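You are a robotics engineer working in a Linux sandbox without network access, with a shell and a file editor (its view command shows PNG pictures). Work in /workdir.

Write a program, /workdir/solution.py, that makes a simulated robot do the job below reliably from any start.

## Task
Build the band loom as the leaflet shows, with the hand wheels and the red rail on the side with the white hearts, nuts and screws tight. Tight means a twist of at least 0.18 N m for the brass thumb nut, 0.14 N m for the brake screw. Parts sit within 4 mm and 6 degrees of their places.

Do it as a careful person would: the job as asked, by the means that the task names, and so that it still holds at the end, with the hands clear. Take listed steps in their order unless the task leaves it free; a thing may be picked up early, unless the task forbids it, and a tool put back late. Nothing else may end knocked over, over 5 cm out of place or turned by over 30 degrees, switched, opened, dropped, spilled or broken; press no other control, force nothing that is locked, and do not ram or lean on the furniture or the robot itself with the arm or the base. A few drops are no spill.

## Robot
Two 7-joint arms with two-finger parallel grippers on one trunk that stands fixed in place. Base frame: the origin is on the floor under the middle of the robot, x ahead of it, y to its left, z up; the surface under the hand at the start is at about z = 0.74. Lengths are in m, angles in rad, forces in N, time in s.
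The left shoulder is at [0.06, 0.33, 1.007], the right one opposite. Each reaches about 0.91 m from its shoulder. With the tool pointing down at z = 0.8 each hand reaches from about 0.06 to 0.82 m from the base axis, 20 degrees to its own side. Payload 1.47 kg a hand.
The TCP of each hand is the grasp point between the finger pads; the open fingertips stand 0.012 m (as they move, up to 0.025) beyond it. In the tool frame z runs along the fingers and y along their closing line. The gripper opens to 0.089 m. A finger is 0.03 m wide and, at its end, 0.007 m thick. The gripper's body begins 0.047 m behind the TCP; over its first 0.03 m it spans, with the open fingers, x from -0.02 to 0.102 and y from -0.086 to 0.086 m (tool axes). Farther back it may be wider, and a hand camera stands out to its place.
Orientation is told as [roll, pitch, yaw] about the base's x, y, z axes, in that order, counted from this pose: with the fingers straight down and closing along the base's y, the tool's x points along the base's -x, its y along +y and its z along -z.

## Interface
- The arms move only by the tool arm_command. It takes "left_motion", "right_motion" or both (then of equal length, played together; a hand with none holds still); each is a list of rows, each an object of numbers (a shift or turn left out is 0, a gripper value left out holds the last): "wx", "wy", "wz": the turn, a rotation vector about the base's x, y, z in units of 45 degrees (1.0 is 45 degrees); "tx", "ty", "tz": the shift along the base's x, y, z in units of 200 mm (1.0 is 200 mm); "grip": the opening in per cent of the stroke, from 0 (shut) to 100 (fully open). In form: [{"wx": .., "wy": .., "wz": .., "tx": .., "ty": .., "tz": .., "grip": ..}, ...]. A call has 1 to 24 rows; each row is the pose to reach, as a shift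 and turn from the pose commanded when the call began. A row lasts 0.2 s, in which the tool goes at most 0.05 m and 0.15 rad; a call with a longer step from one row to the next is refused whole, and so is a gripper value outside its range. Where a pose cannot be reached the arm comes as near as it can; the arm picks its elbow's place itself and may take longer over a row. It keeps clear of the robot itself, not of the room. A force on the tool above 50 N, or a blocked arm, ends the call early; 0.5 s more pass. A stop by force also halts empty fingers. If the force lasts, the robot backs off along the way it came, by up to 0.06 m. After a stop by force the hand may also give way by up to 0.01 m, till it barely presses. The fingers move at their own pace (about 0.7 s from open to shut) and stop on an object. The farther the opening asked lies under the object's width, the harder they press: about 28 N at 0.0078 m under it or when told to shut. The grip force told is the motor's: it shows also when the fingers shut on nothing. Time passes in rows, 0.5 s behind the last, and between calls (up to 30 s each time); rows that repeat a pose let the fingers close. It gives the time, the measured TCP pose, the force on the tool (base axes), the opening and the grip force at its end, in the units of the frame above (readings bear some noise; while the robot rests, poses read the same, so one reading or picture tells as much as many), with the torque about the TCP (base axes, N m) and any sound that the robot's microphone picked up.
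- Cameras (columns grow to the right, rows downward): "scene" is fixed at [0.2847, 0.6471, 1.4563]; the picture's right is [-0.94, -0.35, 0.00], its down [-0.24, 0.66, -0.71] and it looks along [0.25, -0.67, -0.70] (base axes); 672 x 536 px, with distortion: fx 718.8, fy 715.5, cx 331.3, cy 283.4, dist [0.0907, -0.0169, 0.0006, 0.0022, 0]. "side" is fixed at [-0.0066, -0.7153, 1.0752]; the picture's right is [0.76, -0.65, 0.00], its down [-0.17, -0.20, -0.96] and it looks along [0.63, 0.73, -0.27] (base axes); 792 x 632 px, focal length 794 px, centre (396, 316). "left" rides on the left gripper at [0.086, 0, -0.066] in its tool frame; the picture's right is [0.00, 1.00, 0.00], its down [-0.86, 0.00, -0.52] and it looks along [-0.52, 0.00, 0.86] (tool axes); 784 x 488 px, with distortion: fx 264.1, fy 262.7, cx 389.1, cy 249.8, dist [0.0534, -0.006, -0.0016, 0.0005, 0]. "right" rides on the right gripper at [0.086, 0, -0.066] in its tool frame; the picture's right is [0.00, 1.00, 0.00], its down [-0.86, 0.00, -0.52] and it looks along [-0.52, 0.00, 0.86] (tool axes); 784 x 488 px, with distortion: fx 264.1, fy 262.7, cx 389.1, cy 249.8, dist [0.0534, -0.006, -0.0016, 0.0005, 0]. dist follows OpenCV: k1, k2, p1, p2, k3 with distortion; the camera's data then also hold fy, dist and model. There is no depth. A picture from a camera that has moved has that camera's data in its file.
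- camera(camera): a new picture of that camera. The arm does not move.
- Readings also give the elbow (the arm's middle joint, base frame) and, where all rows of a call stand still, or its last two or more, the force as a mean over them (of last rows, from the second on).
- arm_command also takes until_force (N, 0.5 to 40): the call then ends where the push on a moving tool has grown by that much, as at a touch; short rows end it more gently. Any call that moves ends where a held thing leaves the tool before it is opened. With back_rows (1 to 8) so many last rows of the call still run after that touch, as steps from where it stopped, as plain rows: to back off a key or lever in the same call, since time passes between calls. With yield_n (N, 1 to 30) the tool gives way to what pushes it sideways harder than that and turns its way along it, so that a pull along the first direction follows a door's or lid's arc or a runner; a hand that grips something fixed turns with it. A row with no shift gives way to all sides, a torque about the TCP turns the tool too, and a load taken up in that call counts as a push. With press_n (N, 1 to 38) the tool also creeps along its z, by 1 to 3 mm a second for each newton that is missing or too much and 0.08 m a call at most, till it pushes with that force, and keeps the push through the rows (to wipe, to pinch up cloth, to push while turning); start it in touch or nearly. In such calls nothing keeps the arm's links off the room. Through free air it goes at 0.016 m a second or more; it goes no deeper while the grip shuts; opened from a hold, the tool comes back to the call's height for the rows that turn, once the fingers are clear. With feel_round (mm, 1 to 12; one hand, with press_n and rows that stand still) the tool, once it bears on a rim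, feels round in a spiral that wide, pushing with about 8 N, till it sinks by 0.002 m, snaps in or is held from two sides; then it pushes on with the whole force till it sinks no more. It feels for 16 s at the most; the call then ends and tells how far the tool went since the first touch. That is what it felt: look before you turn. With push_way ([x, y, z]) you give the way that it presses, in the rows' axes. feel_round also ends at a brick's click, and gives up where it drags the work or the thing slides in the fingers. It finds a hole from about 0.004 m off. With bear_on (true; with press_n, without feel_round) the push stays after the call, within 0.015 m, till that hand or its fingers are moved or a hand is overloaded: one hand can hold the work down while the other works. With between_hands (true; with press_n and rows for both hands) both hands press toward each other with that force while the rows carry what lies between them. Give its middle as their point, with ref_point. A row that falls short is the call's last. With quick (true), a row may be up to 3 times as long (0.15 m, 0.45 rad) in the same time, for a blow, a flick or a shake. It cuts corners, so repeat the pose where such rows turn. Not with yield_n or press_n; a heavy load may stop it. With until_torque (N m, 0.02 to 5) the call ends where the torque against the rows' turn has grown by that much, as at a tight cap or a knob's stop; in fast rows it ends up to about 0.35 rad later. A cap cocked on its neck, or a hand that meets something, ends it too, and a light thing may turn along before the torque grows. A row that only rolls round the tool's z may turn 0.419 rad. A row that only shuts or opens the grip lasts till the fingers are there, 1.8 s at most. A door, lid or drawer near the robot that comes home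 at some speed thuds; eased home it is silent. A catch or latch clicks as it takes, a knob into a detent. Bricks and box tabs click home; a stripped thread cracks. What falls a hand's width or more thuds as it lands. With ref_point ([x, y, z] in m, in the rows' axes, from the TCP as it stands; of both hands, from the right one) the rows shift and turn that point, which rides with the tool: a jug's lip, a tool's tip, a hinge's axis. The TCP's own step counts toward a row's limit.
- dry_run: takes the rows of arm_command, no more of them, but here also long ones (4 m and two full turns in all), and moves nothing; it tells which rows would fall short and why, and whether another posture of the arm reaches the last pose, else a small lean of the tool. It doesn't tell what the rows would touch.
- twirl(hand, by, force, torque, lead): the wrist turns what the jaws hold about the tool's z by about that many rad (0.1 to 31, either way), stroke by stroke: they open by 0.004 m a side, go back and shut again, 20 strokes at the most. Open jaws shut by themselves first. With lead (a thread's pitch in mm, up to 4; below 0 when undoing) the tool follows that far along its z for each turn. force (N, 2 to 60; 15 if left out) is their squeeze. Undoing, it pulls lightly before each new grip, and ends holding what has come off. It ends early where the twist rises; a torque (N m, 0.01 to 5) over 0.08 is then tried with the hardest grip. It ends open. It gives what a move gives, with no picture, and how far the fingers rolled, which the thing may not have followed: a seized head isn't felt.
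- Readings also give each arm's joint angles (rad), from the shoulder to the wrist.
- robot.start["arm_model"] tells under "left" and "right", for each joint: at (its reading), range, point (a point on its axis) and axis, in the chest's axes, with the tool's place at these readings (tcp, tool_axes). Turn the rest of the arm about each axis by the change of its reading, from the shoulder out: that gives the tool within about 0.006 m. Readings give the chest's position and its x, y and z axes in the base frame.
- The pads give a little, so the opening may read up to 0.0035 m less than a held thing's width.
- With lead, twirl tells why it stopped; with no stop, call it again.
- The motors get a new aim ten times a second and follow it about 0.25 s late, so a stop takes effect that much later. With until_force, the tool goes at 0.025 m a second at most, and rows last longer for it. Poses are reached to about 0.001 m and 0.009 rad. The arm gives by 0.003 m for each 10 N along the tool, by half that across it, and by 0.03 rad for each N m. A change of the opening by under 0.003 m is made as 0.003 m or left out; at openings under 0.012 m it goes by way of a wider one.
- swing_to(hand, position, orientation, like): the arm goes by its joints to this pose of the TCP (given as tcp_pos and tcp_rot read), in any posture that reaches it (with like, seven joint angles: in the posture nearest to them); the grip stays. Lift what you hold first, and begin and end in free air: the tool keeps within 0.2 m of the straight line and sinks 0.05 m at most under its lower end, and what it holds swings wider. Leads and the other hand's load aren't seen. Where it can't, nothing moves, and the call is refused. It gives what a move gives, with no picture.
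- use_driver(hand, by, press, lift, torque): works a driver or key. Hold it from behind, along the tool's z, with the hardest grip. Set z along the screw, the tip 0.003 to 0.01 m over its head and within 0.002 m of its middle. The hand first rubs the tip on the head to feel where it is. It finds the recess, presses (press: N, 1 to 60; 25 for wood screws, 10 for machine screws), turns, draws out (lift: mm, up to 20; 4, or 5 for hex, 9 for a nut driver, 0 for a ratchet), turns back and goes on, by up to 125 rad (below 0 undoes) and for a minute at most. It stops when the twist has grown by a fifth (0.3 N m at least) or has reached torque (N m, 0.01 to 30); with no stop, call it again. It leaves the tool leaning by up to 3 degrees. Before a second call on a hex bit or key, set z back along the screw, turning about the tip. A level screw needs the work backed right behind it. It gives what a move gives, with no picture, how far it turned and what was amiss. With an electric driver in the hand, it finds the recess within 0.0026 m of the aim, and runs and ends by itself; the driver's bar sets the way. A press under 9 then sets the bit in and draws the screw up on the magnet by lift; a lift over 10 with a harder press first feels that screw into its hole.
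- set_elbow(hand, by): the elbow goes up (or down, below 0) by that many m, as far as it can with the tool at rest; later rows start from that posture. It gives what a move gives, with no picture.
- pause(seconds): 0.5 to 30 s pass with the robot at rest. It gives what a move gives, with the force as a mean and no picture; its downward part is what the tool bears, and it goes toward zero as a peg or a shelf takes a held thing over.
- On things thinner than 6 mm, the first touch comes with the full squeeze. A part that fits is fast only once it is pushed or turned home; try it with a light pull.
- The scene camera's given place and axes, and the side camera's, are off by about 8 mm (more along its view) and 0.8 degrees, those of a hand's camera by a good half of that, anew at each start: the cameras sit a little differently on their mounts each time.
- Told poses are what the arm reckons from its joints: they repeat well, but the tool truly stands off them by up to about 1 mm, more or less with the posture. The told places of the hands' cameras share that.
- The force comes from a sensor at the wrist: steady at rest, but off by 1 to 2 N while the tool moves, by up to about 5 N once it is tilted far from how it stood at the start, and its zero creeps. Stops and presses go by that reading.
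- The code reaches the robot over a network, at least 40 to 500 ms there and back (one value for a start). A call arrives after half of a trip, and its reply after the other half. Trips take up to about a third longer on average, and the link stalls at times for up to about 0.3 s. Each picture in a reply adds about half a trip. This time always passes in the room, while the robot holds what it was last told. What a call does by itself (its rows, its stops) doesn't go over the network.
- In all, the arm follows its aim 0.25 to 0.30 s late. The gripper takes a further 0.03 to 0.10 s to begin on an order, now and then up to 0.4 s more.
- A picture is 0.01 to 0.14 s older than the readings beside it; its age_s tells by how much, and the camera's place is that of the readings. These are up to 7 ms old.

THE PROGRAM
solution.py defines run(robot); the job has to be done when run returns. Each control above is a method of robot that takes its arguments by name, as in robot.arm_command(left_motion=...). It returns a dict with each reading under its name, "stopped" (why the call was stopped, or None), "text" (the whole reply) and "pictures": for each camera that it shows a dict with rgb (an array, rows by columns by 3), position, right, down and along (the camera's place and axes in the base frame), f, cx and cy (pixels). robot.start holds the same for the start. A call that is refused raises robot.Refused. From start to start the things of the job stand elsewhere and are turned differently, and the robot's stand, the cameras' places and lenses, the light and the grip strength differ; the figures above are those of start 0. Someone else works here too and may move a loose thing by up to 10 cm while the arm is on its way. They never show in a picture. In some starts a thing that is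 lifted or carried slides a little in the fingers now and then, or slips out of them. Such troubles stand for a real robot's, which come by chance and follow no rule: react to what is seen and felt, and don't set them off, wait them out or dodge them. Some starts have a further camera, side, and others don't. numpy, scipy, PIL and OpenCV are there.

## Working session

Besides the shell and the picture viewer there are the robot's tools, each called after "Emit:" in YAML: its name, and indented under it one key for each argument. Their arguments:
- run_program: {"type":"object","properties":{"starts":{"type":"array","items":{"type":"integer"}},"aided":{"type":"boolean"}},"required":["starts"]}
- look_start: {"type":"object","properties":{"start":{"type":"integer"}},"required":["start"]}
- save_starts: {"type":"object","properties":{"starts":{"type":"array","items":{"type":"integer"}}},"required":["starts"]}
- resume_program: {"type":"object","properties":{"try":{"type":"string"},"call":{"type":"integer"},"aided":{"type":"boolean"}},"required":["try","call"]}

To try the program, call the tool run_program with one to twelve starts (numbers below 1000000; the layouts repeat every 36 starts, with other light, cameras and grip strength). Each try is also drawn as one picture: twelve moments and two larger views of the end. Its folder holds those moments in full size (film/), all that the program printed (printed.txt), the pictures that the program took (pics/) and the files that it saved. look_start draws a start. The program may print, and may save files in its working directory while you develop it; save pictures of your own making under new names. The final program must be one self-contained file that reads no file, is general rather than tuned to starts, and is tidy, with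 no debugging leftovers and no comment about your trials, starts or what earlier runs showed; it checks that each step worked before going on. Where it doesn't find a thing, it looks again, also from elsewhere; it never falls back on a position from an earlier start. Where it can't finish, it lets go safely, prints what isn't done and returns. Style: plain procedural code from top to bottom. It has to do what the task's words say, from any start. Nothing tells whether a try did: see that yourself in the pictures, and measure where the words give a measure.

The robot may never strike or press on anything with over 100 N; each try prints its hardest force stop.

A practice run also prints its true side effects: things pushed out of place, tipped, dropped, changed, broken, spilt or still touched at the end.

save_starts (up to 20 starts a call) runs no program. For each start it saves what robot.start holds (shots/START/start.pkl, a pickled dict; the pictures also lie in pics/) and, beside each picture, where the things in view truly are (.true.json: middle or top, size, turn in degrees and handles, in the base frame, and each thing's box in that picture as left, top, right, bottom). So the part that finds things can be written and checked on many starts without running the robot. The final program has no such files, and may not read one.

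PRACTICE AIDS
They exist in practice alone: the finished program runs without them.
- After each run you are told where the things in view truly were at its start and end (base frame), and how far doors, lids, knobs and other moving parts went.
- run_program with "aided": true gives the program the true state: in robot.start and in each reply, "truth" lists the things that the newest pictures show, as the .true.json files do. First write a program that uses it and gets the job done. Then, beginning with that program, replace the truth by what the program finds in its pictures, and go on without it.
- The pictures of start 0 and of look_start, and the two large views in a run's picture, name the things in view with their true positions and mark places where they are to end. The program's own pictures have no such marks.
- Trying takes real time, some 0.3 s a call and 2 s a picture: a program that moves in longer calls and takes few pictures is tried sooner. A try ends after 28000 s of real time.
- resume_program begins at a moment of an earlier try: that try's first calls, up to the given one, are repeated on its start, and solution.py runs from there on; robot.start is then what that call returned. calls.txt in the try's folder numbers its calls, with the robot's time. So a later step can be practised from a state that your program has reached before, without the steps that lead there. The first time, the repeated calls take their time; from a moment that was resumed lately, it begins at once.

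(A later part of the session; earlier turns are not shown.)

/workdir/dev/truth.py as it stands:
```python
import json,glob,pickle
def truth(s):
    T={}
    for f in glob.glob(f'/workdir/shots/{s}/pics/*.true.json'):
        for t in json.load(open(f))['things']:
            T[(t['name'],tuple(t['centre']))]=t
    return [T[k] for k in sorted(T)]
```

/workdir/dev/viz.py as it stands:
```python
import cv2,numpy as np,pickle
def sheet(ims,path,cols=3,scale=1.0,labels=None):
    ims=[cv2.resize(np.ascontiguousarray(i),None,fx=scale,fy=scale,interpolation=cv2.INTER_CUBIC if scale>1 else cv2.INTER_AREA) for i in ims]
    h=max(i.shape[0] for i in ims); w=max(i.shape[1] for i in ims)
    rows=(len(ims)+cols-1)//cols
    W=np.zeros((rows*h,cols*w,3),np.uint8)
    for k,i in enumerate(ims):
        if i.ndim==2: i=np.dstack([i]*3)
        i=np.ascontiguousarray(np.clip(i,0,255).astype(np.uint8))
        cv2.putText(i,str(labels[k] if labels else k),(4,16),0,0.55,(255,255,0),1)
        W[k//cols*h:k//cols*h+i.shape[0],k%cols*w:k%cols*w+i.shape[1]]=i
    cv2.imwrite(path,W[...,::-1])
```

View /workdir/pics/h3022.png

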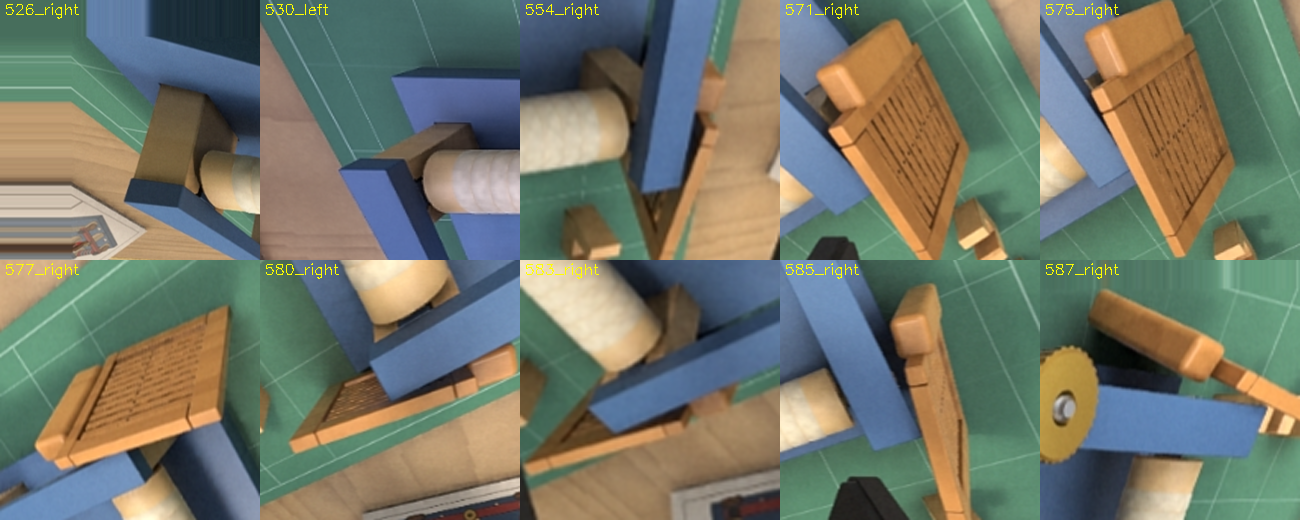

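```bash
cd /workdir; ls dev; ls runs/drops | head; cat dev/res.py; cat dev/lib.py; grep -h "slipped" runs/02[678]_*/printed.txt runs/031_*/printed.txt | sort | uniq -c; awk '$1>=290 && $1<=312' runs/031_start2051/calls.txt | tr '\n' ';'
```

```text
__pycache__
b1.py
build.py
c1.py
c2.py
c3.py
c4.py
cal012.pkl
col.py
dims.py
drop.py
e1.py
ed.py
ends.py
ev.py
ev2.py
ev3.py
evall.sh
ex.py
final_b027.py
final_b028.py
final_b028_check.py
final_b031.py
fl.sh
h1.py
h1.sh
h2.py
he0r.npy
he9l.npy
jv.py
l1.py
lib.py
m1.py
m2.py
m3.py
m4.py
m5.py
m6.py
meas.py
mem.py
o1.txt
o2.txt
p1.py
p2.py
p3.py
par.sh
pv.py
r1.py
rec.py
recal.py
res.py
res.sh
s1.py
s2.py
s3.py
s4.py
s5.py
s6.py
src_012
src_b025
src_b027
src_b028
src_b031
synth.py
t1.py
t10.py
t11.py
t2.py
t3.py
t4.py
t5.py
t6.py
t7.py
t8.py
t9.py
th0.pkl
tight.py
top.py
tr.sh
truth.py
undef.py
v1.py
v2.py
v3.py
v4.py
v5.py
v6.py
viz.py
w1.py
w2.py
w3.py
w4.py
w5.py
w6.py
w7.py
w8.py
w9.py
whole.py
wo.py
x1.py
x2.py
x3.py
x4.py
x5.py
x6.py
x7.py
stateblue_rail1_10.pkl
stateblue_rail1_13.pkl
stateblue_rail1_17.pkl
stateblue_rail1_20.pkl
stateblue_rail1_25.pkl
stateblue_rail1_33.pkl
stateblue_rail1_38.pkl
stateblue_rail1_9.pkl
stategrooved_post1_16.pkl
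stategrooved_post1_3.pkl
import sys; sys.path.insert(0,'/workdir/dev')
import lib,rec
from lib import *
def main(robot):
    rec.restore(robot,'STATE')
    for t in known():
        if t['kind']=='grooved post' and loose([t]): tell_foot(t)
    S['seats']=S['seats'][:UPTO]
    try: build()
    except Trouble as e: print('gave up',e)
    clear_hands(); print('undone',[s['kind'] for s in undone()])
def run(robot): rec.guarded(main,robot)
"""dev: load the src modules into one namespace"""
import glob,sys,pickle,time,numpy as np,cv2
sys.path.insert(0,'/workdir/dev')
for _f in sorted(glob.glob('/workdir/src/*.py')):
    exec(compile(open(_f).read(),_f,'exec'),globals())
from viz import sheet
np.set_printoptions(precision=4,suppress=True,linewidth=170)
def offline(start=0):
    st=pickle.load(open(f'/workdir/shots/{start}/start.pkl','rb'))
    S.update(reading=st,arms=st['arm_model'],chest=np.array(st['chest position']),things=[],seats=[],failed=[],held={h:None for h in HANDS},mount={h:np.eye(4) for h in HANDS},zero={h:np.zeros(7) for h in HANDS})
    if 'models' not in S: S['models']={k:make_model(v) for k,v in SHAPES.items()}
    return st
def old_views(path,he=None):
    out=[]
    for p in pickle.load(open(path,'rb')):
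        h=p['cam']
        if h not in HANDS: continue
        S['reading']=p['reading']
        if he is not None:
            e=np.load(he); S['mount'][h]=pose(e[3:],Rotation.from_rotvec(e[:3]).as_matrix().T)
        out.append(make_view(p,h,tool_pose(h),finger_gap(h)))
    return out
def overlay(view,things,sc=1,crop=None,others=(),size=None,pad=15):
    im=np.clip(view['rgb'],0,255).astype(np.uint8); lo=np.zeros(2,int)
    H,W=im.shape[:2]
    if crop is not None:
        m=S['models'][crop['kind']]; uv=project(view,apply(crop['pose'],m['edges'][:,:3]))[0]
        lo=np.clip(uv.min(0)-pad,0,[W-10,H-10]).astype(int); hi=np.clip(uv.max(0)+pad,lo+10,[W,H]).astype(int)
        im=im[lo[1]:hi[1],lo[0]:hi[0]]
        if size: sc=size/max(im.shape[:2])
    im=np.ascontiguousarray(cv2.resize(im,None,fx=sc,fy=sc,interpolation=cv2.INTER_CUBIC))
    for t in things:
        if t['pose'] is None: continue
        e=shown_edges(S['models'][t['kind']],t['pose'],view,[o for o in others if o is not t and o['pose'] is not None])
        if not len(e): continue
        for q in (project(view,apply(t['pose'],e[:,:3]))[0]-lo+0.5)*sc-0.5:
            cv2.circle(im,(int(round(q[0])),int(round(q[1]))),1 if sc>1.1 else 0,(255,0,255),-1)
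    return im
def desc(T):
    return f"{(T[:3,3]*1000).round(1).tolist()} yaw {np.degrees(np.arctan2(T[1,0],T[0,0])):.1f} tilt {np.degrees(np.arccos(np.clip(T[2,2],-1,1))):.1f}"
def load(run):
    d=pickle.load(open(glob.glob(f'/workdir/runs/{run}*/rec.pkl')[0],'rb')); S['mount']=d['mount']; S['zero']=d['zero']; S['things']=d['things']; return d
def rview(r):
    p=dict(r['picture']); p['rgb']=cv2.imdecode(p['rgb'],1); return make_view(p,r['hand'],r['tool'],r['levers'],r['gap'])
from truth import truth
NAMES={'wooden washer':'washer','brake rail':'red rail','plain rail':'blue rail','rigid heddle':'heddle','brass thumb nut':'nut','brake screw':'screw'}
def true_list(s): return [dict(t,kind=NAMES.get(t['name'],t['name'])) for t in truth(s%36)]
SURV=['007_start0','007_start5']+[f'008_start{s}' for s in (2,3,6,8,9,12,16,19,21,30)]
def load(run):
    d=pickle.load(open(f'/workdir/runs/{run}/rec.pkl','rb')); S['mount']=d['mount']; S['zero']=d['zero']; S['things']=d['things']; return d
def records(run):
    out=[]
    with open(glob.glob(f'/workdir/runs/{run}/rec.bin')[0],'rb') as f:
        while True:
            try: out.append(pickle.load(f))
            except EOFError: return out
def at(r):
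    S['mount']=r['mount']; S['zero']=r['zero']; S['things']=r['things']; return rview(r)
def runs(prefix): 
    import os
    return sorted(os.path.basename(p) for p in glob.glob('/workdir/runs/'+prefix+'*'))
_records=records
def records(run):
    R=_records(run)
    if run.startswith('012'):
        c=pickle.load(open('/workdir/dev/cal012.pkl','rb'))[run]
        for r in R:
            r['mount'],r['zero']=c['mount'],c['zero']
            for t in r['things']:
                if t['kind']=='base' and t['pose'] is not None: t['pose']=levelled(t['pose'],BASE_Z)
    return R
def surveyed(R): return next(i for i,r in enumerate(R) if sum(t['kind']=='screw' and t['pose'] is not None for t in r['things'])==2)
      2 Trying again: the blue rail slipped out of the fingers
      2 Trying again: the cloth beam slipped out of the fingers
      2 Trying again: the grooved post slipped out of the fingers
      1 Trying again: the heddle slipped out of the fingers
      5 Trying again: the notched post slipped out of the fingers
      5 Trying again: the nut slipped out of the fingers
      2 Trying again: the warp beam slipped out of the fingers
      2 Trying again: the washer slipped out of the fingers
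290 669.5 s arm_command;291 669.6 s camera;292 673.8 s arm_command;293 673.9 s camera;294 677.6 s arm_command;295 677.7 s camera;296 683.1 s arm_command;297 683.2 s camera;298 687.6 s arm_command;299 687.7 s camera;300 691.2 s arm_command;301 691.3 s camera;302 695.5 s arm_command;303 695.5 s camera;304 699.1 s arm_command;305 699.2 s camera;306 704.0 s arm_command;307 706.2 s arm_command;308 706.3 s camera;309 710.1 s arm_command;310 710.2 s camera;311 713.8 s arm_command;312 713.8 s camera;
```

```bash
cd /workdir; cat src/b_model.py src/e_find.py
```

```text
# ---------------------------------------------------------------- solid models

def inside(model, points):
    """Which points lie in the model's solids."""
    p = points[:, None]
    hit = ((p > model["boxes"][:, 0]) & (p < model["boxes"][:, 1])).all(2).any(1)
    r, z0, z1, x, y = model["drums"].T
    return hit | ((np.hypot(p[..., 0] - x, p[..., 1] - y) < r) & (p[..., 2] > z0) & (p[..., 2] < z1)).any(1)


def blocked(model, points, eye, margin):
    """Which sight lines from the points to the eye pass through the model, grown by the margin."""
    p, d = points[:, None], (eye - points)[:, None] + 1e-9
    a, b = (model["boxes"][:, 0] - margin - p) / d, (model["boxes"][:, 1] + margin - p) / d
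    hit = (np.maximum(np.minimum(a, b).max(2), 0) < np.minimum(np.maximum(a, b).min(2), 1)).any(1)
    if len(model["drums"]):
        r, z0, z1, x, y = model["drums"].T
        px, py, flat = p[..., 0] - x, p[..., 1] - y, d[..., 0] ** 2 + d[..., 1] ** 2
        middle = -(px * d[..., 0] + py * d[..., 1]) / flat
        half = np.sqrt(np.maximum(middle ** 2 - (px * px + py * py - (r + margin) ** 2) / flat, 0))
        a, b = (z0 - margin - p[..., 2]) / d[..., 2], (z1 + margin - p[..., 2]) / d[..., 2]
        enter = np.maximum(np.maximum(np.minimum(a, b), middle - half), 0)
        hit |= (enter < np.minimum(np.minimum(np.maximum(a, b), middle + half), 1)).any(1)
    return hit


def line_samples(a, b, spacing):
    """Rows of point, tangent and shift by the bevel along a line."""
    n = max(int(round(length(b - a) / spacing)), 1)
    return np.c_[a + (b - a) * (np.arange(n)[:, None] + 0.5) / n, np.tile(unit(b - a), (n, 1)), np.zeros((n, 3))]


def ring_samples(r, z, x, y, spacing):
    n = max(int(2 * np.pi * r / spacing), 10)
    a = np.arange(n) * 2 * np.pi / n
    return np.c_[x + r * np.cos(a), y + r * np.sin(a), np.full(n, z), -np.sin(a), np.cos(a), np.zeros((n, 4))]


def solid(boxes=(), drums=()):
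    """Boxes and drums in mm as a model, with a box round each drum for the clearance tests."""
    boxes = np.array(boxes, float).reshape(-1, 3, 2).transpose(0, 2, 1) * MM
    drums = np.array(drums, float).reshape(-1, 5) * MM
    hulls = np.array(list(boxes) + [[[x - r, y - r, z0], [x + r, y + r, z1]] for r, z0, z1, x, y in drums])
    return dict(boxes=boxes, drums=drums, hulls=hulls)


def make_model(shape):
    """The solids of a shape, points on its edges and points in its body."""
    model = solid(shape.get("boxes", ()), shape.get("drums", ()))
    low, high = model["hulls"][:, 0].min(0), model["hulls"][:, 1].max(0)
    size = length(high - low)
    spacing = np.clip(size / 22, 2.5 * MM, 7 * MM)
    edges = [ring_samples(r, z, x, y, spacing) for r, z0, z1, x, y in model["drums"] for z in (z0, z1)]
    for box in model["boxes"]:
        for axis, i, j in itertools.product(range(3), (0, 1), (0, 1)):
            ends = np.tile(box[np.roll([0, i, j], axis), range(3)], (2, 1))
            ends[:, axis] = box[:, axis]
            edges.append(line_samples(*ends, spacing))
    edges = np.vstack(edges)
    level = np.abs(edges[:, 5:6]) < 0.5
    u = np.where(level, Z, X)
    v = np.cross(edges[:, 3:6], u)
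    corners = np.array([a * u + b * v for a in (-1, 1) for b in (-1, 1)])
    filled = np.array([inside(model, edges[:, :3] + 0.2 * MM * corner) for corner in corners])
    edges[:, 6:] = shape.get("bevel", 0.12) * MM * (corners * filled[..., None]).sum(0) * (2 - filled.sum(0))[:, None]
    edges = [edges[filled.sum(0) % 2 == 1]]
    edges += [ring_samples(*np.array(ring) * MM, spacing) for ring in shape.get("rings", ())]
    for x0, x1, y0, y1, z in shape.get("pits", ()):
        corners = np.array([(x0, y0, z), (x1, y0, z), (x1, y1, z), (x0, y1, z)]) * MM
        edges += [line_samples(corners[k - 1], corners[k], 4 * MM) for k in range(4)]
    body = low + (high - low) * np.random.default_rng(0).uniform(0.06, 0.94, (600, 3))
    flips = np.array([np.eye(3)] + ([turn(shape["flip"], 180)] if "flip" in shape else []))
    body = body[inside(model, body)][:60]
    patches = [(body, shape["colour"])] + ([(np.outer(shape["shank"], Z * MM), "steel")] if "shank" in shape else [])
    return dict(model, edges=np.vstack(edges), body=body, patches=patches, size=size, spacing=spacing,
                low=low, high=high, radius=length(np.maximum(-low, high)), round=not len(model["boxes"]), flips=flips,
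                colour=shape["colour"], rests=np.array(shape["rests"] + shape.get("poises", [])), steady=shape["rests"],
                footed="footed" in shape, swaps=flips[:1] if "footed" in shape else flips)


def angles_to(model, R, others):
    """The angles in degrees from an orientation to others, not counting turns that change nothing."""
    between = np.swapaxes(others @ model["flips"][:, None], -1, -2) @ R
    cosine = between[..., 2, 2] if model["round"] else (np.trace(between, axis1=-2, axis2=-1) - 1) / 2
    return np.degrees(np.arccos(np.clip(cosine.max(0), -1, 1)))


def distinct(model, R, degrees):
    """The numbers of the orientations that differ from all earlier ones."""
    left, kept = np.arange(len(R)), []
    while len(left):
        kept.append(left[0])
        left = left[angles_to(model, R[left[0]], R[left]) > degrees]
    return kept


def visible_edges(model, eye):
    """The edge and outline points that show from an eye given in the model's frame."""
    edges = [model["edges"]]
    for r, z0, z1, x, y in model["drums"]:
        away = np.hypot(eye[0] - x, eye[1] - y)
        if away > 1.5 * r:
            for a in np.arctan2(eye[1] - y, eye[0] - x) + np.array([-1, 1]) * np.arccos(r / away):
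                foot = np.array([x + r * np.cos(a), y + r * np.sin(a), z0])
                edges.append(line_samples(foot, foot + Z * (z1 - z0), model["spacing"]))
    edges = np.vstack(edges)
    edges = edges[~blocked(model, edges[:, :3], eye, -0.1 * MM)]
    return np.c_[edges[:, :3] + edges[:, 6:], edges[:, 3:6]]


def outline_table(model):
    """For 12 x 24 viewing directions, 36 of the edge points that show."""
    if "table" not in model:
        ways = [turn(Z, 15 * j - 172.5) @ turn(Y, 15 * i + 7.5) @ Z for i in range(12) for j in range(24)]
        rows = [visible_edges(model, (0.3 + model["size"]) * way) for way in ways]
        model["table"] = np.array([e[np.linspace(0, len(e) - 1, 36).astype(int)] for e in rows], np.float32)
    return model["table"]


def lowest(model, R):
    """How far the model reaches below its origin, for one orientation or many."""
    up = R[..., 2, :][..., None, :]
    middle, half = model["boxes"].mean(1), np.diff(model["boxes"], axis=1)[:, 0] / 2
    r, z0, z1, x, y = model["drums"].T
    boxes = (np.abs(up) * half - up * middle).sum(-1)
    drums = (r * np.hypot(up[..., 0], up[..., 1]) - np.minimum(up[..., 2] * z0, up[..., 2] * z1)
             - up[..., 0] * x - up[..., 1] * y)
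    return np.concatenate([boxes, drums], -1).max(-1)


def tip_reach(gap):
    """How far the fingertips stand beyond the TCP at an opening."""
    return np.sqrt(0.055 ** 2 - (0.0355 - (FULL_GAP - gap) / 2) ** 2) - 0.030


def finger_boxes(gap):
    """The fingers (four boxes) and their links in the tool frame, in mm."""
    g, e = gap / 2 / MM, tip_reach(gap) / MM
    side = [(15, g, g + 7, e - 12, e), (16, g, g + 16, e - 42, e - 9), (15, g, g + 28, e - 60, e - 40),
            (13, 20, g + 52, -90, e - 56)]
    return [(-x, x, *sorted((s * y0, s * y1)), z0, z1) for x, y0, y1, z0, z1 in side for s in (-1, 1)]


def finger_model(gap):
    return solid(finger_boxes(gap))


def hand_model(gap):
    """Fingers, body, camera and wrist in the tool frame."""
    return solid(finger_boxes(gap) + [(-31, 31, -55, 55, -160, -47), (68, 112, -16, 16, -100, -52),
                                      (30, 80, -8, 8, -130, -80), (-58, -30, -17, 17, -123, -77),
                                      (-45, 45, -50, 50, -300, -150)])


def placed_boxes(model, T):
    """Frames and half sizes of a model's boxes at one pose or many."""
    frames = T[..., None, :, :] @ pose(model["hulls"].mean(1))
    return frames, np.broadcast_to(np.diff(model["hulls"], axis=1)[:, 0] / 2, frames.shape[:-2] + (3,))


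def gaps(boxes, others, far=0.03):
    """The free distance from each of the boxes to the nearest of the others, up to far."""
    frames, halves = boxes[0].reshape(-1, 4, 4), boxes[1].reshape(-1, 3)
    result, middles, radii = np.full(len(frames), far), frames[:, :3, 3].copy(), length(halves)
    for frame, half in zip(*others):
        t = (middles - frame[:3, 3]) @ frame[:3, :3]
        near = np.flatnonzero(length(np.maximum(np.abs(t) - half, 0)) - radii < result)
        if not len(near):
            continue
        axes = np.swapaxes(frames[near, :3, :3], 1, 2) @ frame[:3, :3]
        crossed = np.cross(axes[:, :, None], np.eye(3)).reshape(-1, 9, 3)
        ways = np.concatenate([axes, np.broadcast_to(np.eye(3), axes.shape), crossed], 1)
        apart = (np.abs(ways @ t[near, :, None]) - np.abs(ways @ np.swapaxes(axes, 1, 2)) @ halves[near, :, None]
                 )[..., 0] - np.abs(ways) @ half
        apart = np.where(length(ways) > 0.05, apart / np.maximum(length(ways), 0.05), -1)
        result[near] = np.minimum(result[near], apart.max(1))
    return result.reshape(boxes[0].shape[:-2])



# ---------------------------------------------------------------- finding things

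def covers(kind, points, margin):
    """Which points lie over the mat or the base, grown by the margin."""
    over = np.zeros(len(points), bool)
    for thing in every(kind):
        reach = S["models"][kind]["boxes"][0, 1, :2] + margin
        over |= (np.abs(apply(inverse(thing["pose"]), points)[:, :2]) < reach).all(1)
    return over


def grounds(middle, reach, step, margin):
    """Grid points round a place, on each surface that may bear a thing there."""
    x, y = np.meshgrid(*(np.arange(-r, r + step, step) for r in np.broadcast_to(reach, 2)))
    points = np.c_[x.ravel() + middle[0], y.ravel() + middle[1], np.zeros(x.size)]
    if not every("mat"):
        return points + MAT_Z * Z
    off_base = ~covers("base", points, -margin)
    return np.vstack([points[off_base & ~covers("mat", points, -margin)] + TABLE_Z * Z,
                      points[off_base & covers("mat", points, margin)] + MAT_Z * Z,
                      points[covers("base", points, margin)] + BASE_Z * Z])


def ground_under(point):
    return BASE_Z if covers("base", point[None], 0)[0] else MAT_Z if covers("mat", point[None], 0)[0] else TABLE_Z


def orientations(model, step, leaning):
    """The orientations in which a thing may lie, or else lean."""
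    ups = model["rests"]
    if leaning:
        slopes = [a for a in np.arange(0, 360, 22.5) if a % 90 or model["round"]]
        ups = [turn(axis, a) @ up for axis, up in ((Y, Z), (X, Z), (Z, X))[:3 - 2 * model["round"]] for a in slopes]
    headings = turn(Z, np.arange(0, 360, 180 / np.ceil(min(model["size"] / step * 1.2, 45))))
    R = np.concatenate([headings @ turn_onto(up, Z) for up in ups])
    return R[distinct(model, R, 3 if len(headings) > 40 else 7)]


def search_step(model):
    return np.clip(model["size"] / 14, 2.5 * MM, 8 * MM)


def prepared(view, colour, others):
    """A view with its distances to the edges of a colour, and the depth at which known things block it."""
    depth = np.where(view["free"], np.float32(9), np.float32(0))
    for thing in others:
        if thing["kind"] not in ("mat", "base", "leaflet"):
            for box in S["models"][thing["kind"]]["hulls"]:
                uv, local = project(view, apply(thing["pose"], list(itertools.product(*box.T))))
                if local[:, 2].min() > 0.02:
                    hull = cv2.fillConvexPoly(np.zeros(depth.shape, np.uint8), cv2.convexHull(uv.astype(np.int32)), 1)
                    np.minimum(depth, local[:, 2].max(), out=depth, where=hull > 0)
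    coloured = has_colour(view["rgb"], colour).astype(np.uint8)
    distances = edge_distances(view, coloured)
    return dict(view, distances=distances, depth=depth.astype(np.float16),
                nearest=np.where(cv2.dilate(coloured, np.ones((7, 7))), distances.min(0), np.uint8(255)))


def in_sight(view, points):
    """Which points a prepared view shows, their pixels and their depths."""
    uv, local = project(view, points)
    return (at_pixels(view["depth"], uv) > local[..., 2]) & (local[..., 2] > 0.03), uv, local[..., 2]


def match(model, poses, views, slack, least=-1):
    """How well the outline at each pose lies on edges in the views; poses that fall under the least are given up."""
    tally, alive = np.zeros((len(poses), 2)), np.ones(len(poses), bool)
    for view in views:
        shown = np.flatnonzero(alive)
        shown = shown[in_sight(view, poses[shown, :3, 3])[0] | (model["size"] > 0.1)]
        for first in range(0, len(shown), 4000):
            some = shown[first:first + 4000]
            tally[some] += np.transpose(outline_match(model, poses[some], view, slack))
        alive &= tally[:, 1] > least * tally[:, 0] - 0.2
    return alive * tally[:, 1] / (tally[:, 0] + 0.6)


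def guesses(model, views, middle, reach, thorough):
    """Poses on a grid round a place at which the model may be, the likeliest first."""
    step = search_step(model)
    thickness = np.sort(model["high"] - model["low"])[1]
    ground = grounds(middle, reach, step, min(model["size"] / 3, 0.03))
    choices = [(ground, orientations(model, step, False))]
    if thorough:
        choices.append((ground, orientations(model, step, True)))
    elif model["size"] < 0.05:
        brink = covers("mat", ground, 0.02) & ~covers("mat", ground, -0.01)
        choices.append((ground[brink], orientations(model, step, True)))
    poses, scores = np.zeros((0, 4, 4)), np.zeros(0)
    for points, R in choices:
        heights = np.round(lowest(model, R), 3)
        for height in np.unique(heights):
            seeds, votes = points + height * Z, np.zeros((2, len(points)))
            for view in views:
                shown, uv, depth = in_sight(view, seeds)
                near = at_pixels(view["nearest"], uv)
                votes += [shown, shown & (near < 255) & (near * depth / view["f"] / 4 < thickness / 2 + step)]
            seeds = seeds[(votes[1] >= min(len(views), 2)) & (votes[1] >= 0.5 * votes[0])]
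            for some in np.array_split(seeds, len(seeds) * np.sum(heights == height) // 40000 + 1):
                fresh = pose(some[:, None], R[heights == height]).reshape(-1, 4, 4)
                poses, scores = np.concatenate([poses, fresh]), np.r_[scores, match(model, fresh, views, step, 0.35)]
                best = np.argsort(-scores)[:min(np.count_nonzero(scores), 20000)]
                poses, scores = poses[best], scores[best]
    return poses


def polished(model, poses, views):
    """The best matching pose round each of these rough ones, and its match."""
    random = np.random.default_rng(0)
    for reach in search_step(model) * np.array([0.9, 0.45, 0.25]):
        steps = random.uniform(-reach, reach, (90, 4)) * (np.arange(90) > 0)[:, None]
        tries = pose(poses[:, None, :3, 3] + steps[:, :3] * [1, 1, 0.3],
                     turn(Z, np.degrees(steps[:, 3] / model["radius"])) @ poses[:, None, :3, :3])
        scores = match(model, tries.reshape(-1, 4, 4), views, reach / 2).reshape(len(poses), -1)
        poses = tries[np.arange(len(poses)), scores.argmax(1)]
    return poses, scores.max(1)


def laid_flat(model, T):
    """The pose in which the thing rests on the surface under it, if it nearly does."""
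    ups = (model["flips"] @ model["rests"].T).transpose(0, 2, 1).reshape(-1, 3)
    up = T[2, :3]
    if model["round"]:
        ups = np.c_[np.outer(length(ups[:, :2]), unit(up[:2])), ups[:, 2]]
    rest = ups[np.argmax(ups @ up)]
    if rest @ up < 0.96:
        return None
    R = turn_onto(T[:3, :3] @ rest, Z) @ T[:3, :3]
    return pose([*T[:2, 3], ground_under(T[:3, 3]) + lowest(model, R)], R)


def settle(kind, T, views, others):
    """Fits a thing as it lies flat and as it leans; gives the merit and the pose of the more credible fit."""
    model, fits = S["models"][kind], []
    free = fit_pose(kind, T, views, others, (3, 3, 2, 1.5))
    flat = laid_flat(model, T)
    flat = laid_flat(model, free) if flat is None else pose(T[:3, 3], flat[:3, :3])
    if flat is not None:
        flat = fit_pose(kind, flat, views, others, (3, 2, 1.5, 1.5), (0.02, 0.02, 3e-4, 1e-4, 1e-4, 0.5))
        fits.append((merit(kind, flat, views, others) - hovering(kind, flat, others), flat))
    fits.append((merit(kind, free, views, others) - hovering(kind, free, others) - 0.05, free))
    return max(fits, key=lambda fit: fit[0])


def hovering(kind, T, others):
    """What speaks against a pose that touches no surface, or sinks into one or into a thing, unless it is at a seat."""
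    if any(length(spot_pose(seat)[:2, 3] - T[:2, 3]) < 4 * MM for seat in empty_seats(kind)):
        return 0
    model = S["models"][kind]
    below = [level for level in (TABLE_Z, MAT_Z, BASE_Z) if level <= ground_under(T[:3, 3]) + 0.009]
    height = T[2, 3] - lowest(model, T[:3, :3]) - np.array(below)
    off_ground = np.clip(20 * (height - 2 * MM), 0, 0.12) + np.clip(25 * (-height - 1 * MM), 0, 0.5)
    buried = [inside(S["models"][other["kind"]], apply(inverse(other["pose"]) @ T, model["patches"][-1][0])).mean()
              for other in others if T[2, 2] < 0.95]
    return off_ground.min() + 0.3 * sum(buried)


def look_alikes(model, T):
    """Other poses in which the thing would fill much the same room: turned over or round, or slid along."""
    extent, middle = model["high"] - model["low"], (model["high"] + model["low"]) / 2
    if model["size"] < 0.06:
        bulk, R = model["body"].mean(0), orientations(model, 0.003, False)
        poses = pose(apply(T, bulk) - R @ bulk, R)
        poses[:, 2, 3] = ground_under(T[:3, 3]) + lowest(model, R)
        return np.concatenate([poses, [T @ pose(2 * bulk[2] * Z, turn(X, 180))]])
    R = Rotation.create_group("O").as_matrix()
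    R = np.concatenate([[np.eye(3)], R[np.abs(np.abs(R) @ extent - extent).max(1) < 5 * MM]])
    poses = [T @ pose(middle - r @ middle, r) for r in R[distinct(model, R, 10)]]
    poses = np.array([other for other in poses if (laid_flat(model, other) is None) == (laid_flat(model, T) is None)])
    slides = np.arange(-48, 49, 4) * MM if model["size"] > 0.1 else [0]
    return shifted(poses[:, None], np.outer(slides, T[:3, np.argmax(extent)])).reshape(-1, 4, 4)


def leans_round(model, T):
    """Poses in which the thing would lean a little more or less, on the same ground."""
    R = np.concatenate([turn(turn(Z, a) @ X, [10, 22]) for a in range(0, 360, 45)]) @ T[:3, :3]
    return pose(T[:3, 3] + np.outer(lowest(model, R) - lowest(model, T[:3, :3]), Z), R)


def overlaps(kind, T, others):
    """Whether a thing at a pose would lie in one of the others, or under the leaflet."""
    body = apply(T, S["models"][kind]["body"])
    for other in others:
        model, local = S["models"][other["kind"]], apply(inverse(other["pose"]), body)
        zenith = 9 * other["pose"][2, :3]
        within = blocked(model, local, zenith, 0) if other["kind"] == "leaflet" else inside(model, local)
        if within.mean() > {"base": 0.45, "leaflet": 0.6, "mat": 1}.get(other["kind"], 0.25):
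            return True
    return False


def nearest_views(views, point, count):
    """The prepared views that show a point from nearest by."""
    showing = [view for view in views if in_sight(view, point)[0]]
    return sorted(showing, key=lambda view: length(project(view, point)[1]))[:count]


def empty_seats(kind):
    return [seat for seat in S["seats"] if seat["kind"] == kind and seat["on"]["pose"] is not None and not seat["part"]]


def likely_poses(kind, middle, reach):
    """Sets of poses near a place: where lost things of this kind were, and at all depths in each empty seat."""
    sets = [t["last"][None] for t in lost(S["things"]) if t["kind"] == kind and t.get("last") is not None]
    for seat in empty_seats(kind):
        rises = np.arange(-THREAD * bool(seat["torque"]), min(seat["depth"], 0.025), 0.003)
        sets.append(shifted(spot_pose(seat), np.outer(rises, Z)))
    return [poses for poses in sets if (np.abs(poses[0, :2, 3] - middle[:2]) < np.add(reach, 0.01)).all()]


def candidates(kind, views, middle, reach, thorough, count):
    """The best fitting thing of this kind at each of the likeliest places."""
    model, others, places, found = S["models"][kind], known(), [], []
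    views = [prepared(view, model["colour"], others) for view in views]
    poses = guesses(model, views, middle, reach, thorough)
    for T in likely_poses(kind, middle, reach):
        near = nearest_views(views, T[0, :3, 3], 6)
        if near:
            places.append((*polished(model, T, near), near))
    while len(poses) and len(places) < 3 * count + 2:
        here = length(poses[:, :3, 3] - poses[0, :3, 3]) < min(0.4 * model["size"], 0.03)
        tries, poses = poses[here][:300], poses[~here]
        near = nearest_views(views, tries[0, :3, 3], 6)
        if near and not overlaps(kind, tries[0], others):
            places.append((*polished(model, tries[distinct(model, tries[:, :3, :3], 25)[:6]], near), near))
    for tries, scores, near in sorted(places, key=lambda place: -place[1].max()):
        tries = tries[np.argsort(-scores)[:3]]
        if len(found) == count or overlaps(kind, tries[0], [c for c in found if c["merit"] > SURE]):
            continue
        fits = [settle(kind, T, near, others) for T in tries]
        score, T = max(fits, key=lambda fit: fit[0])
        if thorough and 0.2 < score < SURE:
            tries, scores = polished(model, leans_round(model, T), near)
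            fits += [settle(kind, T, near, others) for T in tries[np.argsort(-scores)[:3]]]
            score, T = max(fits, key=lambda fit: fit[0])
        if score > 0.3:
            tries = look_alikes(model, T)
            tries = polished(model, tries, near)[0] if len(tries) < 25 else tries
            tries = sorted(tries, key=lambda T: -merit(kind, T, near[:3], others, 4))[:3]
            score, T = max(fits + [settle(kind, T, near, others) for T in tries], key=lambda fit: fit[0])
        plain = [dict(view, distances=None, depth=None, nearest=None) for view in near[:4]]
        found.append(dict(kind=kind, pose=T, merit=score, views=plain))
    return found


def merit(kind, T, views, others, radius=2.5):
    score, count = agreement(kind, T, views, others, radius, np.inf if S["models"][kind]["round"] else 1.5)
    return score * count / (count + 0.25)


def known(without=()):
    return [t for t in S["things"] if t["pose"] is not None and not any(t is w for w in without)]


def find(things, views, middle, reach, least=SURE, thorough=False):
    """Gives the things that have no pose the best fitting ones near a place; tells the doubtful fits left over."""
    kinds = [thing["kind"] for thing in lost(things)]
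    found = [c for kind in sorted(set(kinds)) for c in candidates(kind, views, middle, reach, thorough, len(kinds) + 2)]
    found.sort(key=lambda c: -c["merit"])
    for c in found:
        waiting = [thing for thing in lost(things) if thing["kind"] == c["kind"]]
        if waiting and c["merit"] > least and not overlaps(c["kind"], c["pose"], known()):
            waiting[0].update(c)
            if S["models"][c["kind"]]["footed"]:
                tell_foot(waiting[0])
    return [c for c in found if c["merit"] > 0.25 and not overlaps(c["kind"], c["pose"], known())]


def tell_foot(thing):
    """A post's foot is the end that it was before; else the lower end or, if it has toppled, the one nearer the mat."""
    T, last, mat = thing["pose"], thing.get("last"), every("mat")[0]
    ends = apply(inverse(mat["pose"]) @ T, np.outer([-0.03, 0.03], Z))
    upright = np.diff(3 * ends[:, 2] + (np.abs(ends[:, :2]) - S["models"]["mat"]["high"][:2]).max(1))[0]
    if last is not None and abs(last[:3, 2] @ T[:3, 2]) > 0.7:
        upright = last[:3, 2] @ T[:3, 2]
    if upright < 0:
        thing["pose"] = T @ pose(R=turn(Y, 180))
    if abs(T[2, 2]) < 0.8:
        thing["toppled"] = True


def lost(things):
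    return [thing for thing in things if thing["pose"] is None]


def look(hand, target, count, distance=0.26):
    """Takes pictures of a place from sides that differ as much as the arm allows."""
    ray = CAMERA_AXES @ unit(np.array([0, -0.3, 1]))
    downward = turn(Y, np.degrees(np.arcsin(-ray[0]))) @ TOOL_AT_ZERO
    leans = [np.eye(3)] + [turn(turn(Z, a) @ X, b) for a in range(0, 360, 30) for b in (18, 33, 48)]
    R = (np.array(leans)[:, None] @ turn(Z, np.arange(0, 360, 30)) @ downward).reshape(-1, 3, 3)
    R = R[R[:, 2, 2] < -0.7]
    tools, rays = pose(target - R @ (CAMERA_AT + distance * ray), R), R @ ray
    joints, usable = in_reach(hand, tools)
    around = obstacles()
    usable &= (hand_room(tools, FULL_GAP, around) > 0.015) & (arm_room(hand, joints, around) > 0.015)
    for other in known():
        if length(other["pose"][:3, 3] - target) > 0.03 and other["kind"] not in ("mat", "base"):
            model, back = S["models"][other["kind"]], inverse(other["pose"])
            usable &= ~blocked(model, apply(back, target - distance * rays), apply(back, target), 0)
    views, fresh = [], np.full(len(R), 2.0)
    while len(views) < count and usable.any():
        effort = np.abs(joints - natural_joints(hand)).max(1)
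        k = np.argmax(np.where(usable, fresh - 0.2 * effort - 2 * np.abs(rays[:, 2] + 0.92) - R[:, 2, 2], -9))
        usable[k] = False
        try:
            travel(hand, tools[k], None if S["held"][hand] else FULL_GAP)
        except Blocked:
            continue
        views.append(take_view(hand))
        apart = np.arccos(np.clip((np.einsum("nij,ij->n", R, R[k]) - 1) / 2, -1, 1))
        fresh = np.minimum(fresh, np.minimum(length(rays - rays[k]) / 0.6, 1) + np.minimum(apart / 1.4, 1))
    return views


def reset_calibration(views):
    S.update(mount=dict.fromkeys(HANDS, np.eye(4)), zero=dict.fromkeys(HANDS, np.zeros(7)))
    for view in views:
        place_view(view)


def calibrate(views, radii):
    """Finds how the cameras sit on their mounts and how far the joints read off, together with the base's pose."""
    base = every("base")[0]
    prior = np.diag(1 / np.square([1, 1, 1e-6, 1e-6, 1e-6, 1] + 2 * ([0.0015] * 6 + [0.0003] * 7)))
    for radius in radii:
        offsets = [np.r_[step_between(S["mount"][hand], np.eye(4)), -S["zero"][hand]] for hand in HANDS]
        H, g = prior.copy(), prior @ np.concatenate([np.zeros(6), *offsets])
        for view in views:
            edges = shown_edges(S["models"]["base"], base["pose"], view, known([base]))
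            edges = edges[np.abs(edges[:, 2]) < 1e-4]
            if len(edges) > 30:
                e = edge_misses(edges, base["pose"], view, radius)
                shift, spin = view["levers"][:3].T, view["levers"][3:].T
                shift = shift + np.cross(spin, base["pose"][:3, 3] - view["tool"][:3, 3])
                by_arm = np.c_[e["by_camera"], -e["by_thing"] @ np.c_[shift, spin].T]
                J = np.hstack([e["by_thing"]] + [by_arm * (view["hand"] == hand) for hand in HANDS])
                H, g = H + J.T * e["weight"] @ J, g + J.T * e["weight"] @ e["miss"]
        steps = np.linalg.solve(H, g)
        base["pose"] = nudged(base["pose"], steps[:6])
        for hand, step in zip(HANDS, steps[6:].reshape(2, 13)):
            S["mount"][hand] = S["mount"][hand] @ nudged(np.eye(4), step[:6])
            S["zero"][hand] = S["zero"][hand] + step[6:]
        for view in views:
            place_view(view)
```

```bash
cd /workdir; cat dev/drop.py; cat dev/wo.py; cat dev/p2.py; cat dev/fl.sh; ls runs | grep -v "^0[0-2]" | head; ls runs/drops | sed 's/[0-9]*_[0-9]*.pkl//' | sort | uniq -c; cat src/d_see.py
```

```text
"""random resting poses after a drop: which have no plan"""
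import sys; sys.path.insert(0,'/workdir/dev')
from top import *
rng=np.random.default_rng(int(sys.argv[1])); N=int(sys.argv[2]); kinds=sys.argv[3].split(',')
for kind in kinds:
    bad=0
    for n in range(N):
        s=int(rng.choice([0,2,3,5,6,8,9,12,16,19,21,30])); synth(s,kind)
        same=[q for q in S['seats'] if q['kind']==kind]
        for seat in same[:rng.integers(len(same))]: put_in(seat)
        seat=undone()[0] if kind not in('screw','heddle') else [q for q in same if not q['part']][0]
        seat=[q for q in same if not q['part']][0]
        for q in S['seats']: q['tight']=True
        thing=loose(every(kind))[0]; model=S['models'][kind]; around=obstacles([thing]); a,b=thing['pose'][:3,3].copy(),spot_pose(seat)[:3,3]
        Rs=orientations(model,0.004,False)
        def rest(p,R):
            T=pose(p,R); body=apply(T,model['edges'][:,:3]); g=ground_under(p); T[2,3]=g+lowest(model,R)+1e-4
            return T
        def free(T):
            return gaps(placed_boxes(model,T),around).min()>-1e-5
        for _ in range(500):
            R=Rs[rng.integers(len(Rs))]; p=a+(b-a)*rng.uniform(0.05,0.7)+rng.normal(0,0.035,3)
            T=rest(p,R)
            if free(T): break
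        else: continue
        d=turn(Z,rng.uniform(0,360))@X
        for _ in range(rng.integers(0,30)):
            U=rest(T[:3,3]+0.002*d,R)
            if not free(U): break
            T=U
        thing['pose']=T; way=plan([thing],seat)
        if way['cost']>99:
            bad+=1; loc=inverse(every('base')[0]['pose'])@T
            print('  NO',kind,s,(loc[:3,3]*1000).round(),'up',T[2,:3].round(1),'yaw',np.degrees(np.arctan2(T[1,0],T[0,0])).round(),flush=True)
            pickle.dump({k:v for k,v in S.items() if k not in('robot','models')},open(f'/workdir/runs/drops/state{kind.replace(" ","_")}{sys.argv[1]}_{n}.pkl','wb'))
    print(kind,bad,'of',N,flush=True)
import sys; sys.path.insert(0,'/workdir/dev')
from top import *
offline()
for run,call in zip(sys.argv[1::2],sys.argv[2::2]):
    restore(run,call)
    kind=call[:-1].rstrip('0123456789_').replace('_',' ') if run=='drops' else undone()[0]['kind']
    seat=[q for q in S['seats'] if q['kind']==kind and not q['part']][0]; thing=loose(every(kind))[0]
    print('==',run,call,(inverse(every('base')[0]['pose'])@thing['pose'])[:3,3].round(3),thing['pose'][2,:3].round(1),flush=True)
    for _ in range(3):
        t=time.time(); way=plan([thing],seat); t1=time.time()-t
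        if way['cost']<99 and (_ or run=='drops'): print('   OK',show(way)[:30],f'{t1:.0f}s'); break
        thing["last"]=thing["pose"]; t=time.time()
        try: w=way_out(thing)
        except Trouble as e: print('   STUCK'); break
        print('   ',w['hand'],'top' if w['on_top'] else 'side',w['shift'].round(3),round(w['worth'],1),f'{time.time()-t:.0f}s',flush=True)
        thing['pose']=shifted(thing['pose'],w['shift'])
import sys; sys.path.insert(0,'/workdir/dev')
from top import *
offline()
for run,call in zip(sys.argv[1::2],sys.argv[2::2]):
    restore(run,call); seat=undone()[0]; thing=loose(every(seat['kind']))[0]
    g=grips_of(thing['kind']); print(thing['kind'],{round(w*1000,1):(int((g['widths']==w).sum()),g['costs'][g['widths']==w].min().round(2)) for w in np.unique(g['widths'])})
    for _ in range(7):
        t=time.time(); way=plan([thing],seat); print('  ',show(way),desc(spot_pose(way['spot'])),f'{time.time()-t:.0f}s')
        if way['spot'] is seat or way['cost']>99: break
        thing['pose']=way['put']@inverse(way['grip'])
#!/bin/bash
grep -v "^\[.*\] #\|have\|checkpoint\|^\[.*\]      \[" /workdir/runs/$1/log.txt | cut -c7-170
030_start2042
031_start2045
031_start2046
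031_start2048
031_start2049
031_start2050
031_start2051
031_start3001
031_start3008
031_start3015
      8 stateblue_rail
      2 stategrooved_post
      5 stateheddle
      1 statenotched_post
      6 statenut
      7 statered_rail
      4 statescrew
      8 statewasher


# ---------------------------------------------------------------- pictures

def make_view(picture, hand, tool, levers, gap):
    """A picture freed of its distortion, with its edges and the part of it that the fingers leave free."""
    f, cx, cy = picture["f"], picture["cx"], picture["cy"]
    height, width = picture["rgb"].shape[:2]
    lens, ideal = (np.array([[f, 0, cx], [0, fy, cy], [0, 0, 1]]) for fy in (picture.get("fy", f), f))
    u, v = cv2.initUndistortRectifyMap(lens, np.array(picture.get("dist", np.zeros(5)), float), None, ideal,
                                       (width, height), cv2.CV_32FC1)
    rgb = cv2.GaussianBlur(cv2.remap(picture["rgb"].astype(np.float32), u, v, cv2.INTER_CUBIC), (0, 0), 0.6)
    axes = Rotation.from_matrix(np.array([picture["right"], picture["down"], picture["along"]]).T).as_matrix()
    view = dict(hand=hand, told=tool, levers=levers, on_tool=inverse(tool) @ pose(picture["position"], axes),
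                gap=gap, f=f, centre=np.array([cx, cy]), rgb=np.clip(rgb + 0.5, 0, 255).astype(np.uint8),
                framed=(u > 3) & (u < width - 4) & (v > 3) & (v < height - 4))
    place_view(view)
    fingers = np.zeros((height, width), np.uint8)
    for box in finger_model(gap)["boxes"]:
        corners = project(view, apply(view["tool"], list(itertools.product(*box.T))))[0]
        cv2.fillConvexPoly(fingers, cv2.convexHull(corners.astype(np.int32)), 1)
    view["free"] = view["framed"] & (cv2.dilate(fingers, np.ones((9, 9))) == 0)
    dx, dy = (cv2.Sobel(rgb, cv2.CV_32F, *order) for order in ((1, 0), (0, 1)))
    heading = np.arctan2((2 * dx * dy).sum(2), (dx * dx - dy * dy).sum(2)) / 2 + np.pi / 2
    edges = cv2.Canny(dx.astype(np.int16), dy.astype(np.int16), 22, 40, L2gradient=True) > 0
    view["edges"] = np.where(edges & view["free"], (heading * 16 / np.pi).astype(int) % 16, -9).astype(np.int8)
    return view


def take_view(hand):
    picture = command("camera", camera=hand)["pictures"][hand]
    return make_view(picture, hand, *joint_state(hand), finger_gap(hand))


def place_view(view):
    """Sets where the tool and its camera truly stood, by the calibration."""
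    view["tool"] = nudged(view["told"], view["levers"] @ S["zero"][view["hand"]])
    view["camera"] = view["tool"] @ view["on_tool"] @ S["mount"][view["hand"]]


def project(view, points):
    """Pixels of points, and the points in the camera's frame."""
    local = apply(inverse(view["camera"]), points)
    return local[..., :2] / np.maximum(local[..., 2:], 1e-3) * view["f"] + view["centre"], local


def at_pixels(image, uv):
    """The picture's values at pixels; those outside it read as its border."""
    height, width = image.shape[:2]
    rows, columns = np.clip(uv[..., 1] + 0.5, 0, height - 1), np.clip(uv[..., 0] + 0.5, 0, width - 1)
    return image[rows.astype(int), columns.astype(int)]


def has_colour(rgb, colour):
    """Which pixels of a picture have the colour."""
    hue, saturation, brightness = cv2.split(cv2.cvtColor(rgb * np.float32(1 / 255), cv2.COLOR_RGB2HSV))
    return np.any([((hue - h0) % 360 <= h1 - h0) & (saturation >= s0) & (saturation <= s1) & (brightness >= b0)
                   & (brightness <= b1) for h0, h1, s0, s1, b0, b1 in COLOURS[colour]], 0)


def edge_distances(view, coloured):
    """For 8 headings, each pixel's distance in quarter pixels to an edge that runs that way beside the colour."""
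    edges = np.where(cv2.dilate(coloured, np.ones((5, 5))) > 0, view["edges"], -9)
    away = (((edges < 0) | ((edges - 2 * k + 1) & 15 > 3)).astype(np.uint8) for k in range(8))
    distances = (np.minimum(cv2.distanceTransform(a, cv2.DIST_L2, 3), 63) for a in away)
    return np.array([cv2.convertScaleAbs(d, alpha=4) for d in distances])


def outline_match(model, poses, view, slack, edges=None):
    """For many poses: the share of the outline that is in the picture, and the share that lies near edges."""
    T = (inverse(view["camera"]) @ poses).astype(np.float32)
    if edges is None:
        way = -unit(np.einsum("nij,ni->nj", T[:, :3, :3], T[:, :3, 3]))
        row = np.minimum(np.arccos(np.clip(way[:, 2], -1, 1)) * 12 / np.pi, 11).astype(int)
        column = (np.arctan2(way[:, 1], way[:, 0]) * 12 / np.pi + 12).astype(int) % 24
        edges = outline_table(model)[row * 24 + column]
    turned = edges.reshape(*edges.shape[:-2], -1, 3).astype(np.float32) @ np.swapaxes(T[:, :3, :3], 1, 2)
    points, tangents = turned[:, 0::2] + T[:, None, :3, 3], turned[:, 1::2]
    depth = np.maximum(points[..., 2], 1e-3)
    x, y = points[..., 0] / depth, points[..., 1] / depth
    heading = np.arctan2(tangents[..., 1] - y * tangents[..., 2], tangents[..., 0] - x * tangents[..., 2])
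    height, width = view["free"].shape
    u = np.clip(x * view["f"] + np.float32(view["centre"][0] + 0.5), 0, width - 1).astype(np.int32)
    v = np.clip(y * view["f"] + np.float32(view["centre"][1] + 0.5), 0, height - 1).astype(np.int32)
    shown = view["free"][v, u]
    away = view["distances"][(heading * (8 / np.pi) + 8).astype(np.int32) % 8, v, u]
    near = 1 - away / np.minimum(6 + 4 * slack * view["f"] / depth, 250)
    return shown.mean(1), (shown * np.maximum(near, 0)).mean(1)


def unhidden(view, points, others):
    """Which points none of the other things hides."""
    eye, seen = view["camera"][:3, 3], np.ones(len(points), bool)
    sight = unit(points - eye)
    for other in others:
        model, back = S["models"][other["kind"]], inverse(other["pose"])
        close = np.flatnonzero(length(np.cross(sight, other["pose"][:3, 3] - eye)) < model["radius"])
        if len(close) and other["kind"] != "mat":
            seen[close] &= ~blocked(model, apply(back, points[close]), apply(back, eye), -0.4 * MM)
    return seen


def shown_edges(model, T, view, others):
    """The model's edge points that a view shows, in the model's frame."""
    eye = view["camera"][:3, 3]
    edges = visible_edges(model, apply(inverse(T), eye))
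    points, back = apply(T, edges[:, :3]), inverse(view["tool"])
    keep = at_pixels(view["framed"], project(view, points)[0])
    keep &= ~blocked(finger_model(view["gap"]), apply(back, points), apply(back, eye), 1 * MM)
    return edges[keep][unhidden(view, points[keep], others)]


def edge_misses(edges, T, view, radius):
    """How far across, in pixels, the nearest picture edge is from each model edge point, and how that changes."""
    points = apply(T, edges[:, :3])
    uv, local = project(view, points)
    along = unit(project(view, points + 0.2 * MM * edges[:, 3:] @ T[:3, :3].T)[0] - uv)
    across = along[:, ::-1] * [-1, 1]
    offsets = np.arange(-np.ceil(radius) - 1, np.ceil(radius) + 1.1, 0.5)
    grid = (uv[:, None, None] + across[:, None, None] * offsets[:, None]
            + along[:, None, None] * np.array([-1, 1])[:, None, None]).astype(np.float32).reshape(len(uv), -1, 2)
    strips = cv2.remap(view["rgb"], grid, None, cv2.INTER_CUBIC).astype(np.float32).reshape(len(uv), 2, -1, 3)
    profile = strips.mean(1)
    slope = length(profile[:, 2:] - profile[:, :-2])
    before, peak, after = slope[:, :-2], slope[:, 1:-1], slope[:, 2:]
    straight = length(strips[:, 0, 2:-2] - strips[:, 1, 2:-2]) < peak + 3
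    offsets = offsets[2:-2] + 0.25 * (before - after) / np.minimum(before - 2 * peak + after, -1e-6)
    merit = np.where((peak >= before) & (peak > after) & (peak > 4) & straight & (np.abs(offsets) < radius),
                     peak / (peak + 8) * np.exp(-(offsets / radius) ** 2), 0)
    best = np.arange(len(uv)), merit.argmax(1)
    pull = np.c_[across, -(across * local[:, :2]).sum(1) / local[:, 2]] * view["f"] / local[:, 2:]
    miss = np.where(merit[best] > 0, offsets[best], 0)
    weight = np.where(merit[best] > 0, peak[best] / (peak[best] + 8) / (1 + (3 * miss / radius) ** 2), 0)
    outward = pull @ view["camera"][:3, :3].T
    return dict(miss=miss, weight=weight, by_thing=np.c_[outward, np.cross(points - T[:3, 3], outward)],
                by_camera=-np.c_[pull, np.cross(local, pull)])


def fit_pose(kind, T, views, others=(), radii=(4, 3, 2, 1.5, 1.5), spread=(0.02, 0.02, 0.02, 0.5, 0.5, 0.5),
             axes=np.eye(3)):
    """Moves a model onto the edges in the views; spread tells how far it may shift and turn along the axes."""
    model, start = S["models"][kind], T
    both = np.kron(np.eye(2), axes)
    prior = both @ np.diag(1 / np.square(spread)) @ both.T
    for k, radius in enumerate(radii):
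        if k % 2 == 0:
            shown = [(view, shown_edges(model, T, view, others)) for view in views]
        H, g = prior.copy(), prior @ step_between(T, start)
        for view, edges in shown:
            if len(edges) > 5:
                e = edge_misses(edges, T, view, radius)
                H += e["by_thing"].T * e["weight"] @ e["by_thing"]
                g += e["by_thing"].T * e["weight"] @ e["miss"]
        T = nudged(T, np.linalg.solve(H, g))
    return T


def colour_share(model, T, view, others):
    """How well the thing's colour shows where it should, from 0 to 1."""
    shares = [1]
    for patch, colour in model["patches"]:
        points = apply(T, patch)
        uv = project(view, points)[0]
        coloured = has_colour(at_pixels(view["rgb"], uv)[None], colour)[0]
        coloured = coloured[unhidden(view, points, others) & at_pixels(view["free"], uv)]
        shares.append((coloured.sum() + 1) / (0.7 * len(coloured) + 1))
    return min(shares)


def agreement(kind, T, views, others=(), radius=2.5, cap=np.inf):
    """How well the views bear out a thing at a pose, from 0 to 1, and how many whole views of it they hold.

    It counts no more than cap times what its edges along any one axis score, for stripes can mimic the long ones.
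    """
    model, found, shown = S["models"][kind], np.zeros(3), np.zeros(3)
    for view in views:
        edges = shown_edges(model, T, view, others)
        if len(edges) > 5:
            e = edge_misses(edges, T, view, radius)
            shares = edges[:, 3:] ** 2 / len(visible_edges(model, apply(inverse(T), view["camera"][:3, 3])))
            on_edges = (e["weight"] > 0) * np.exp(-(e["miss"] / (0.48 * radius)) ** 2)
            found, shown = found + on_edges @ shares * colour_share(model, T, view, others), shown + shares.sum(0)
    score = found.sum() / max(shown.sum(), 1e-9)
    return min(score, cap * np.min((found + 0.05 * score + 1e-9) / (shown + 0.05))), shown.sum()
```

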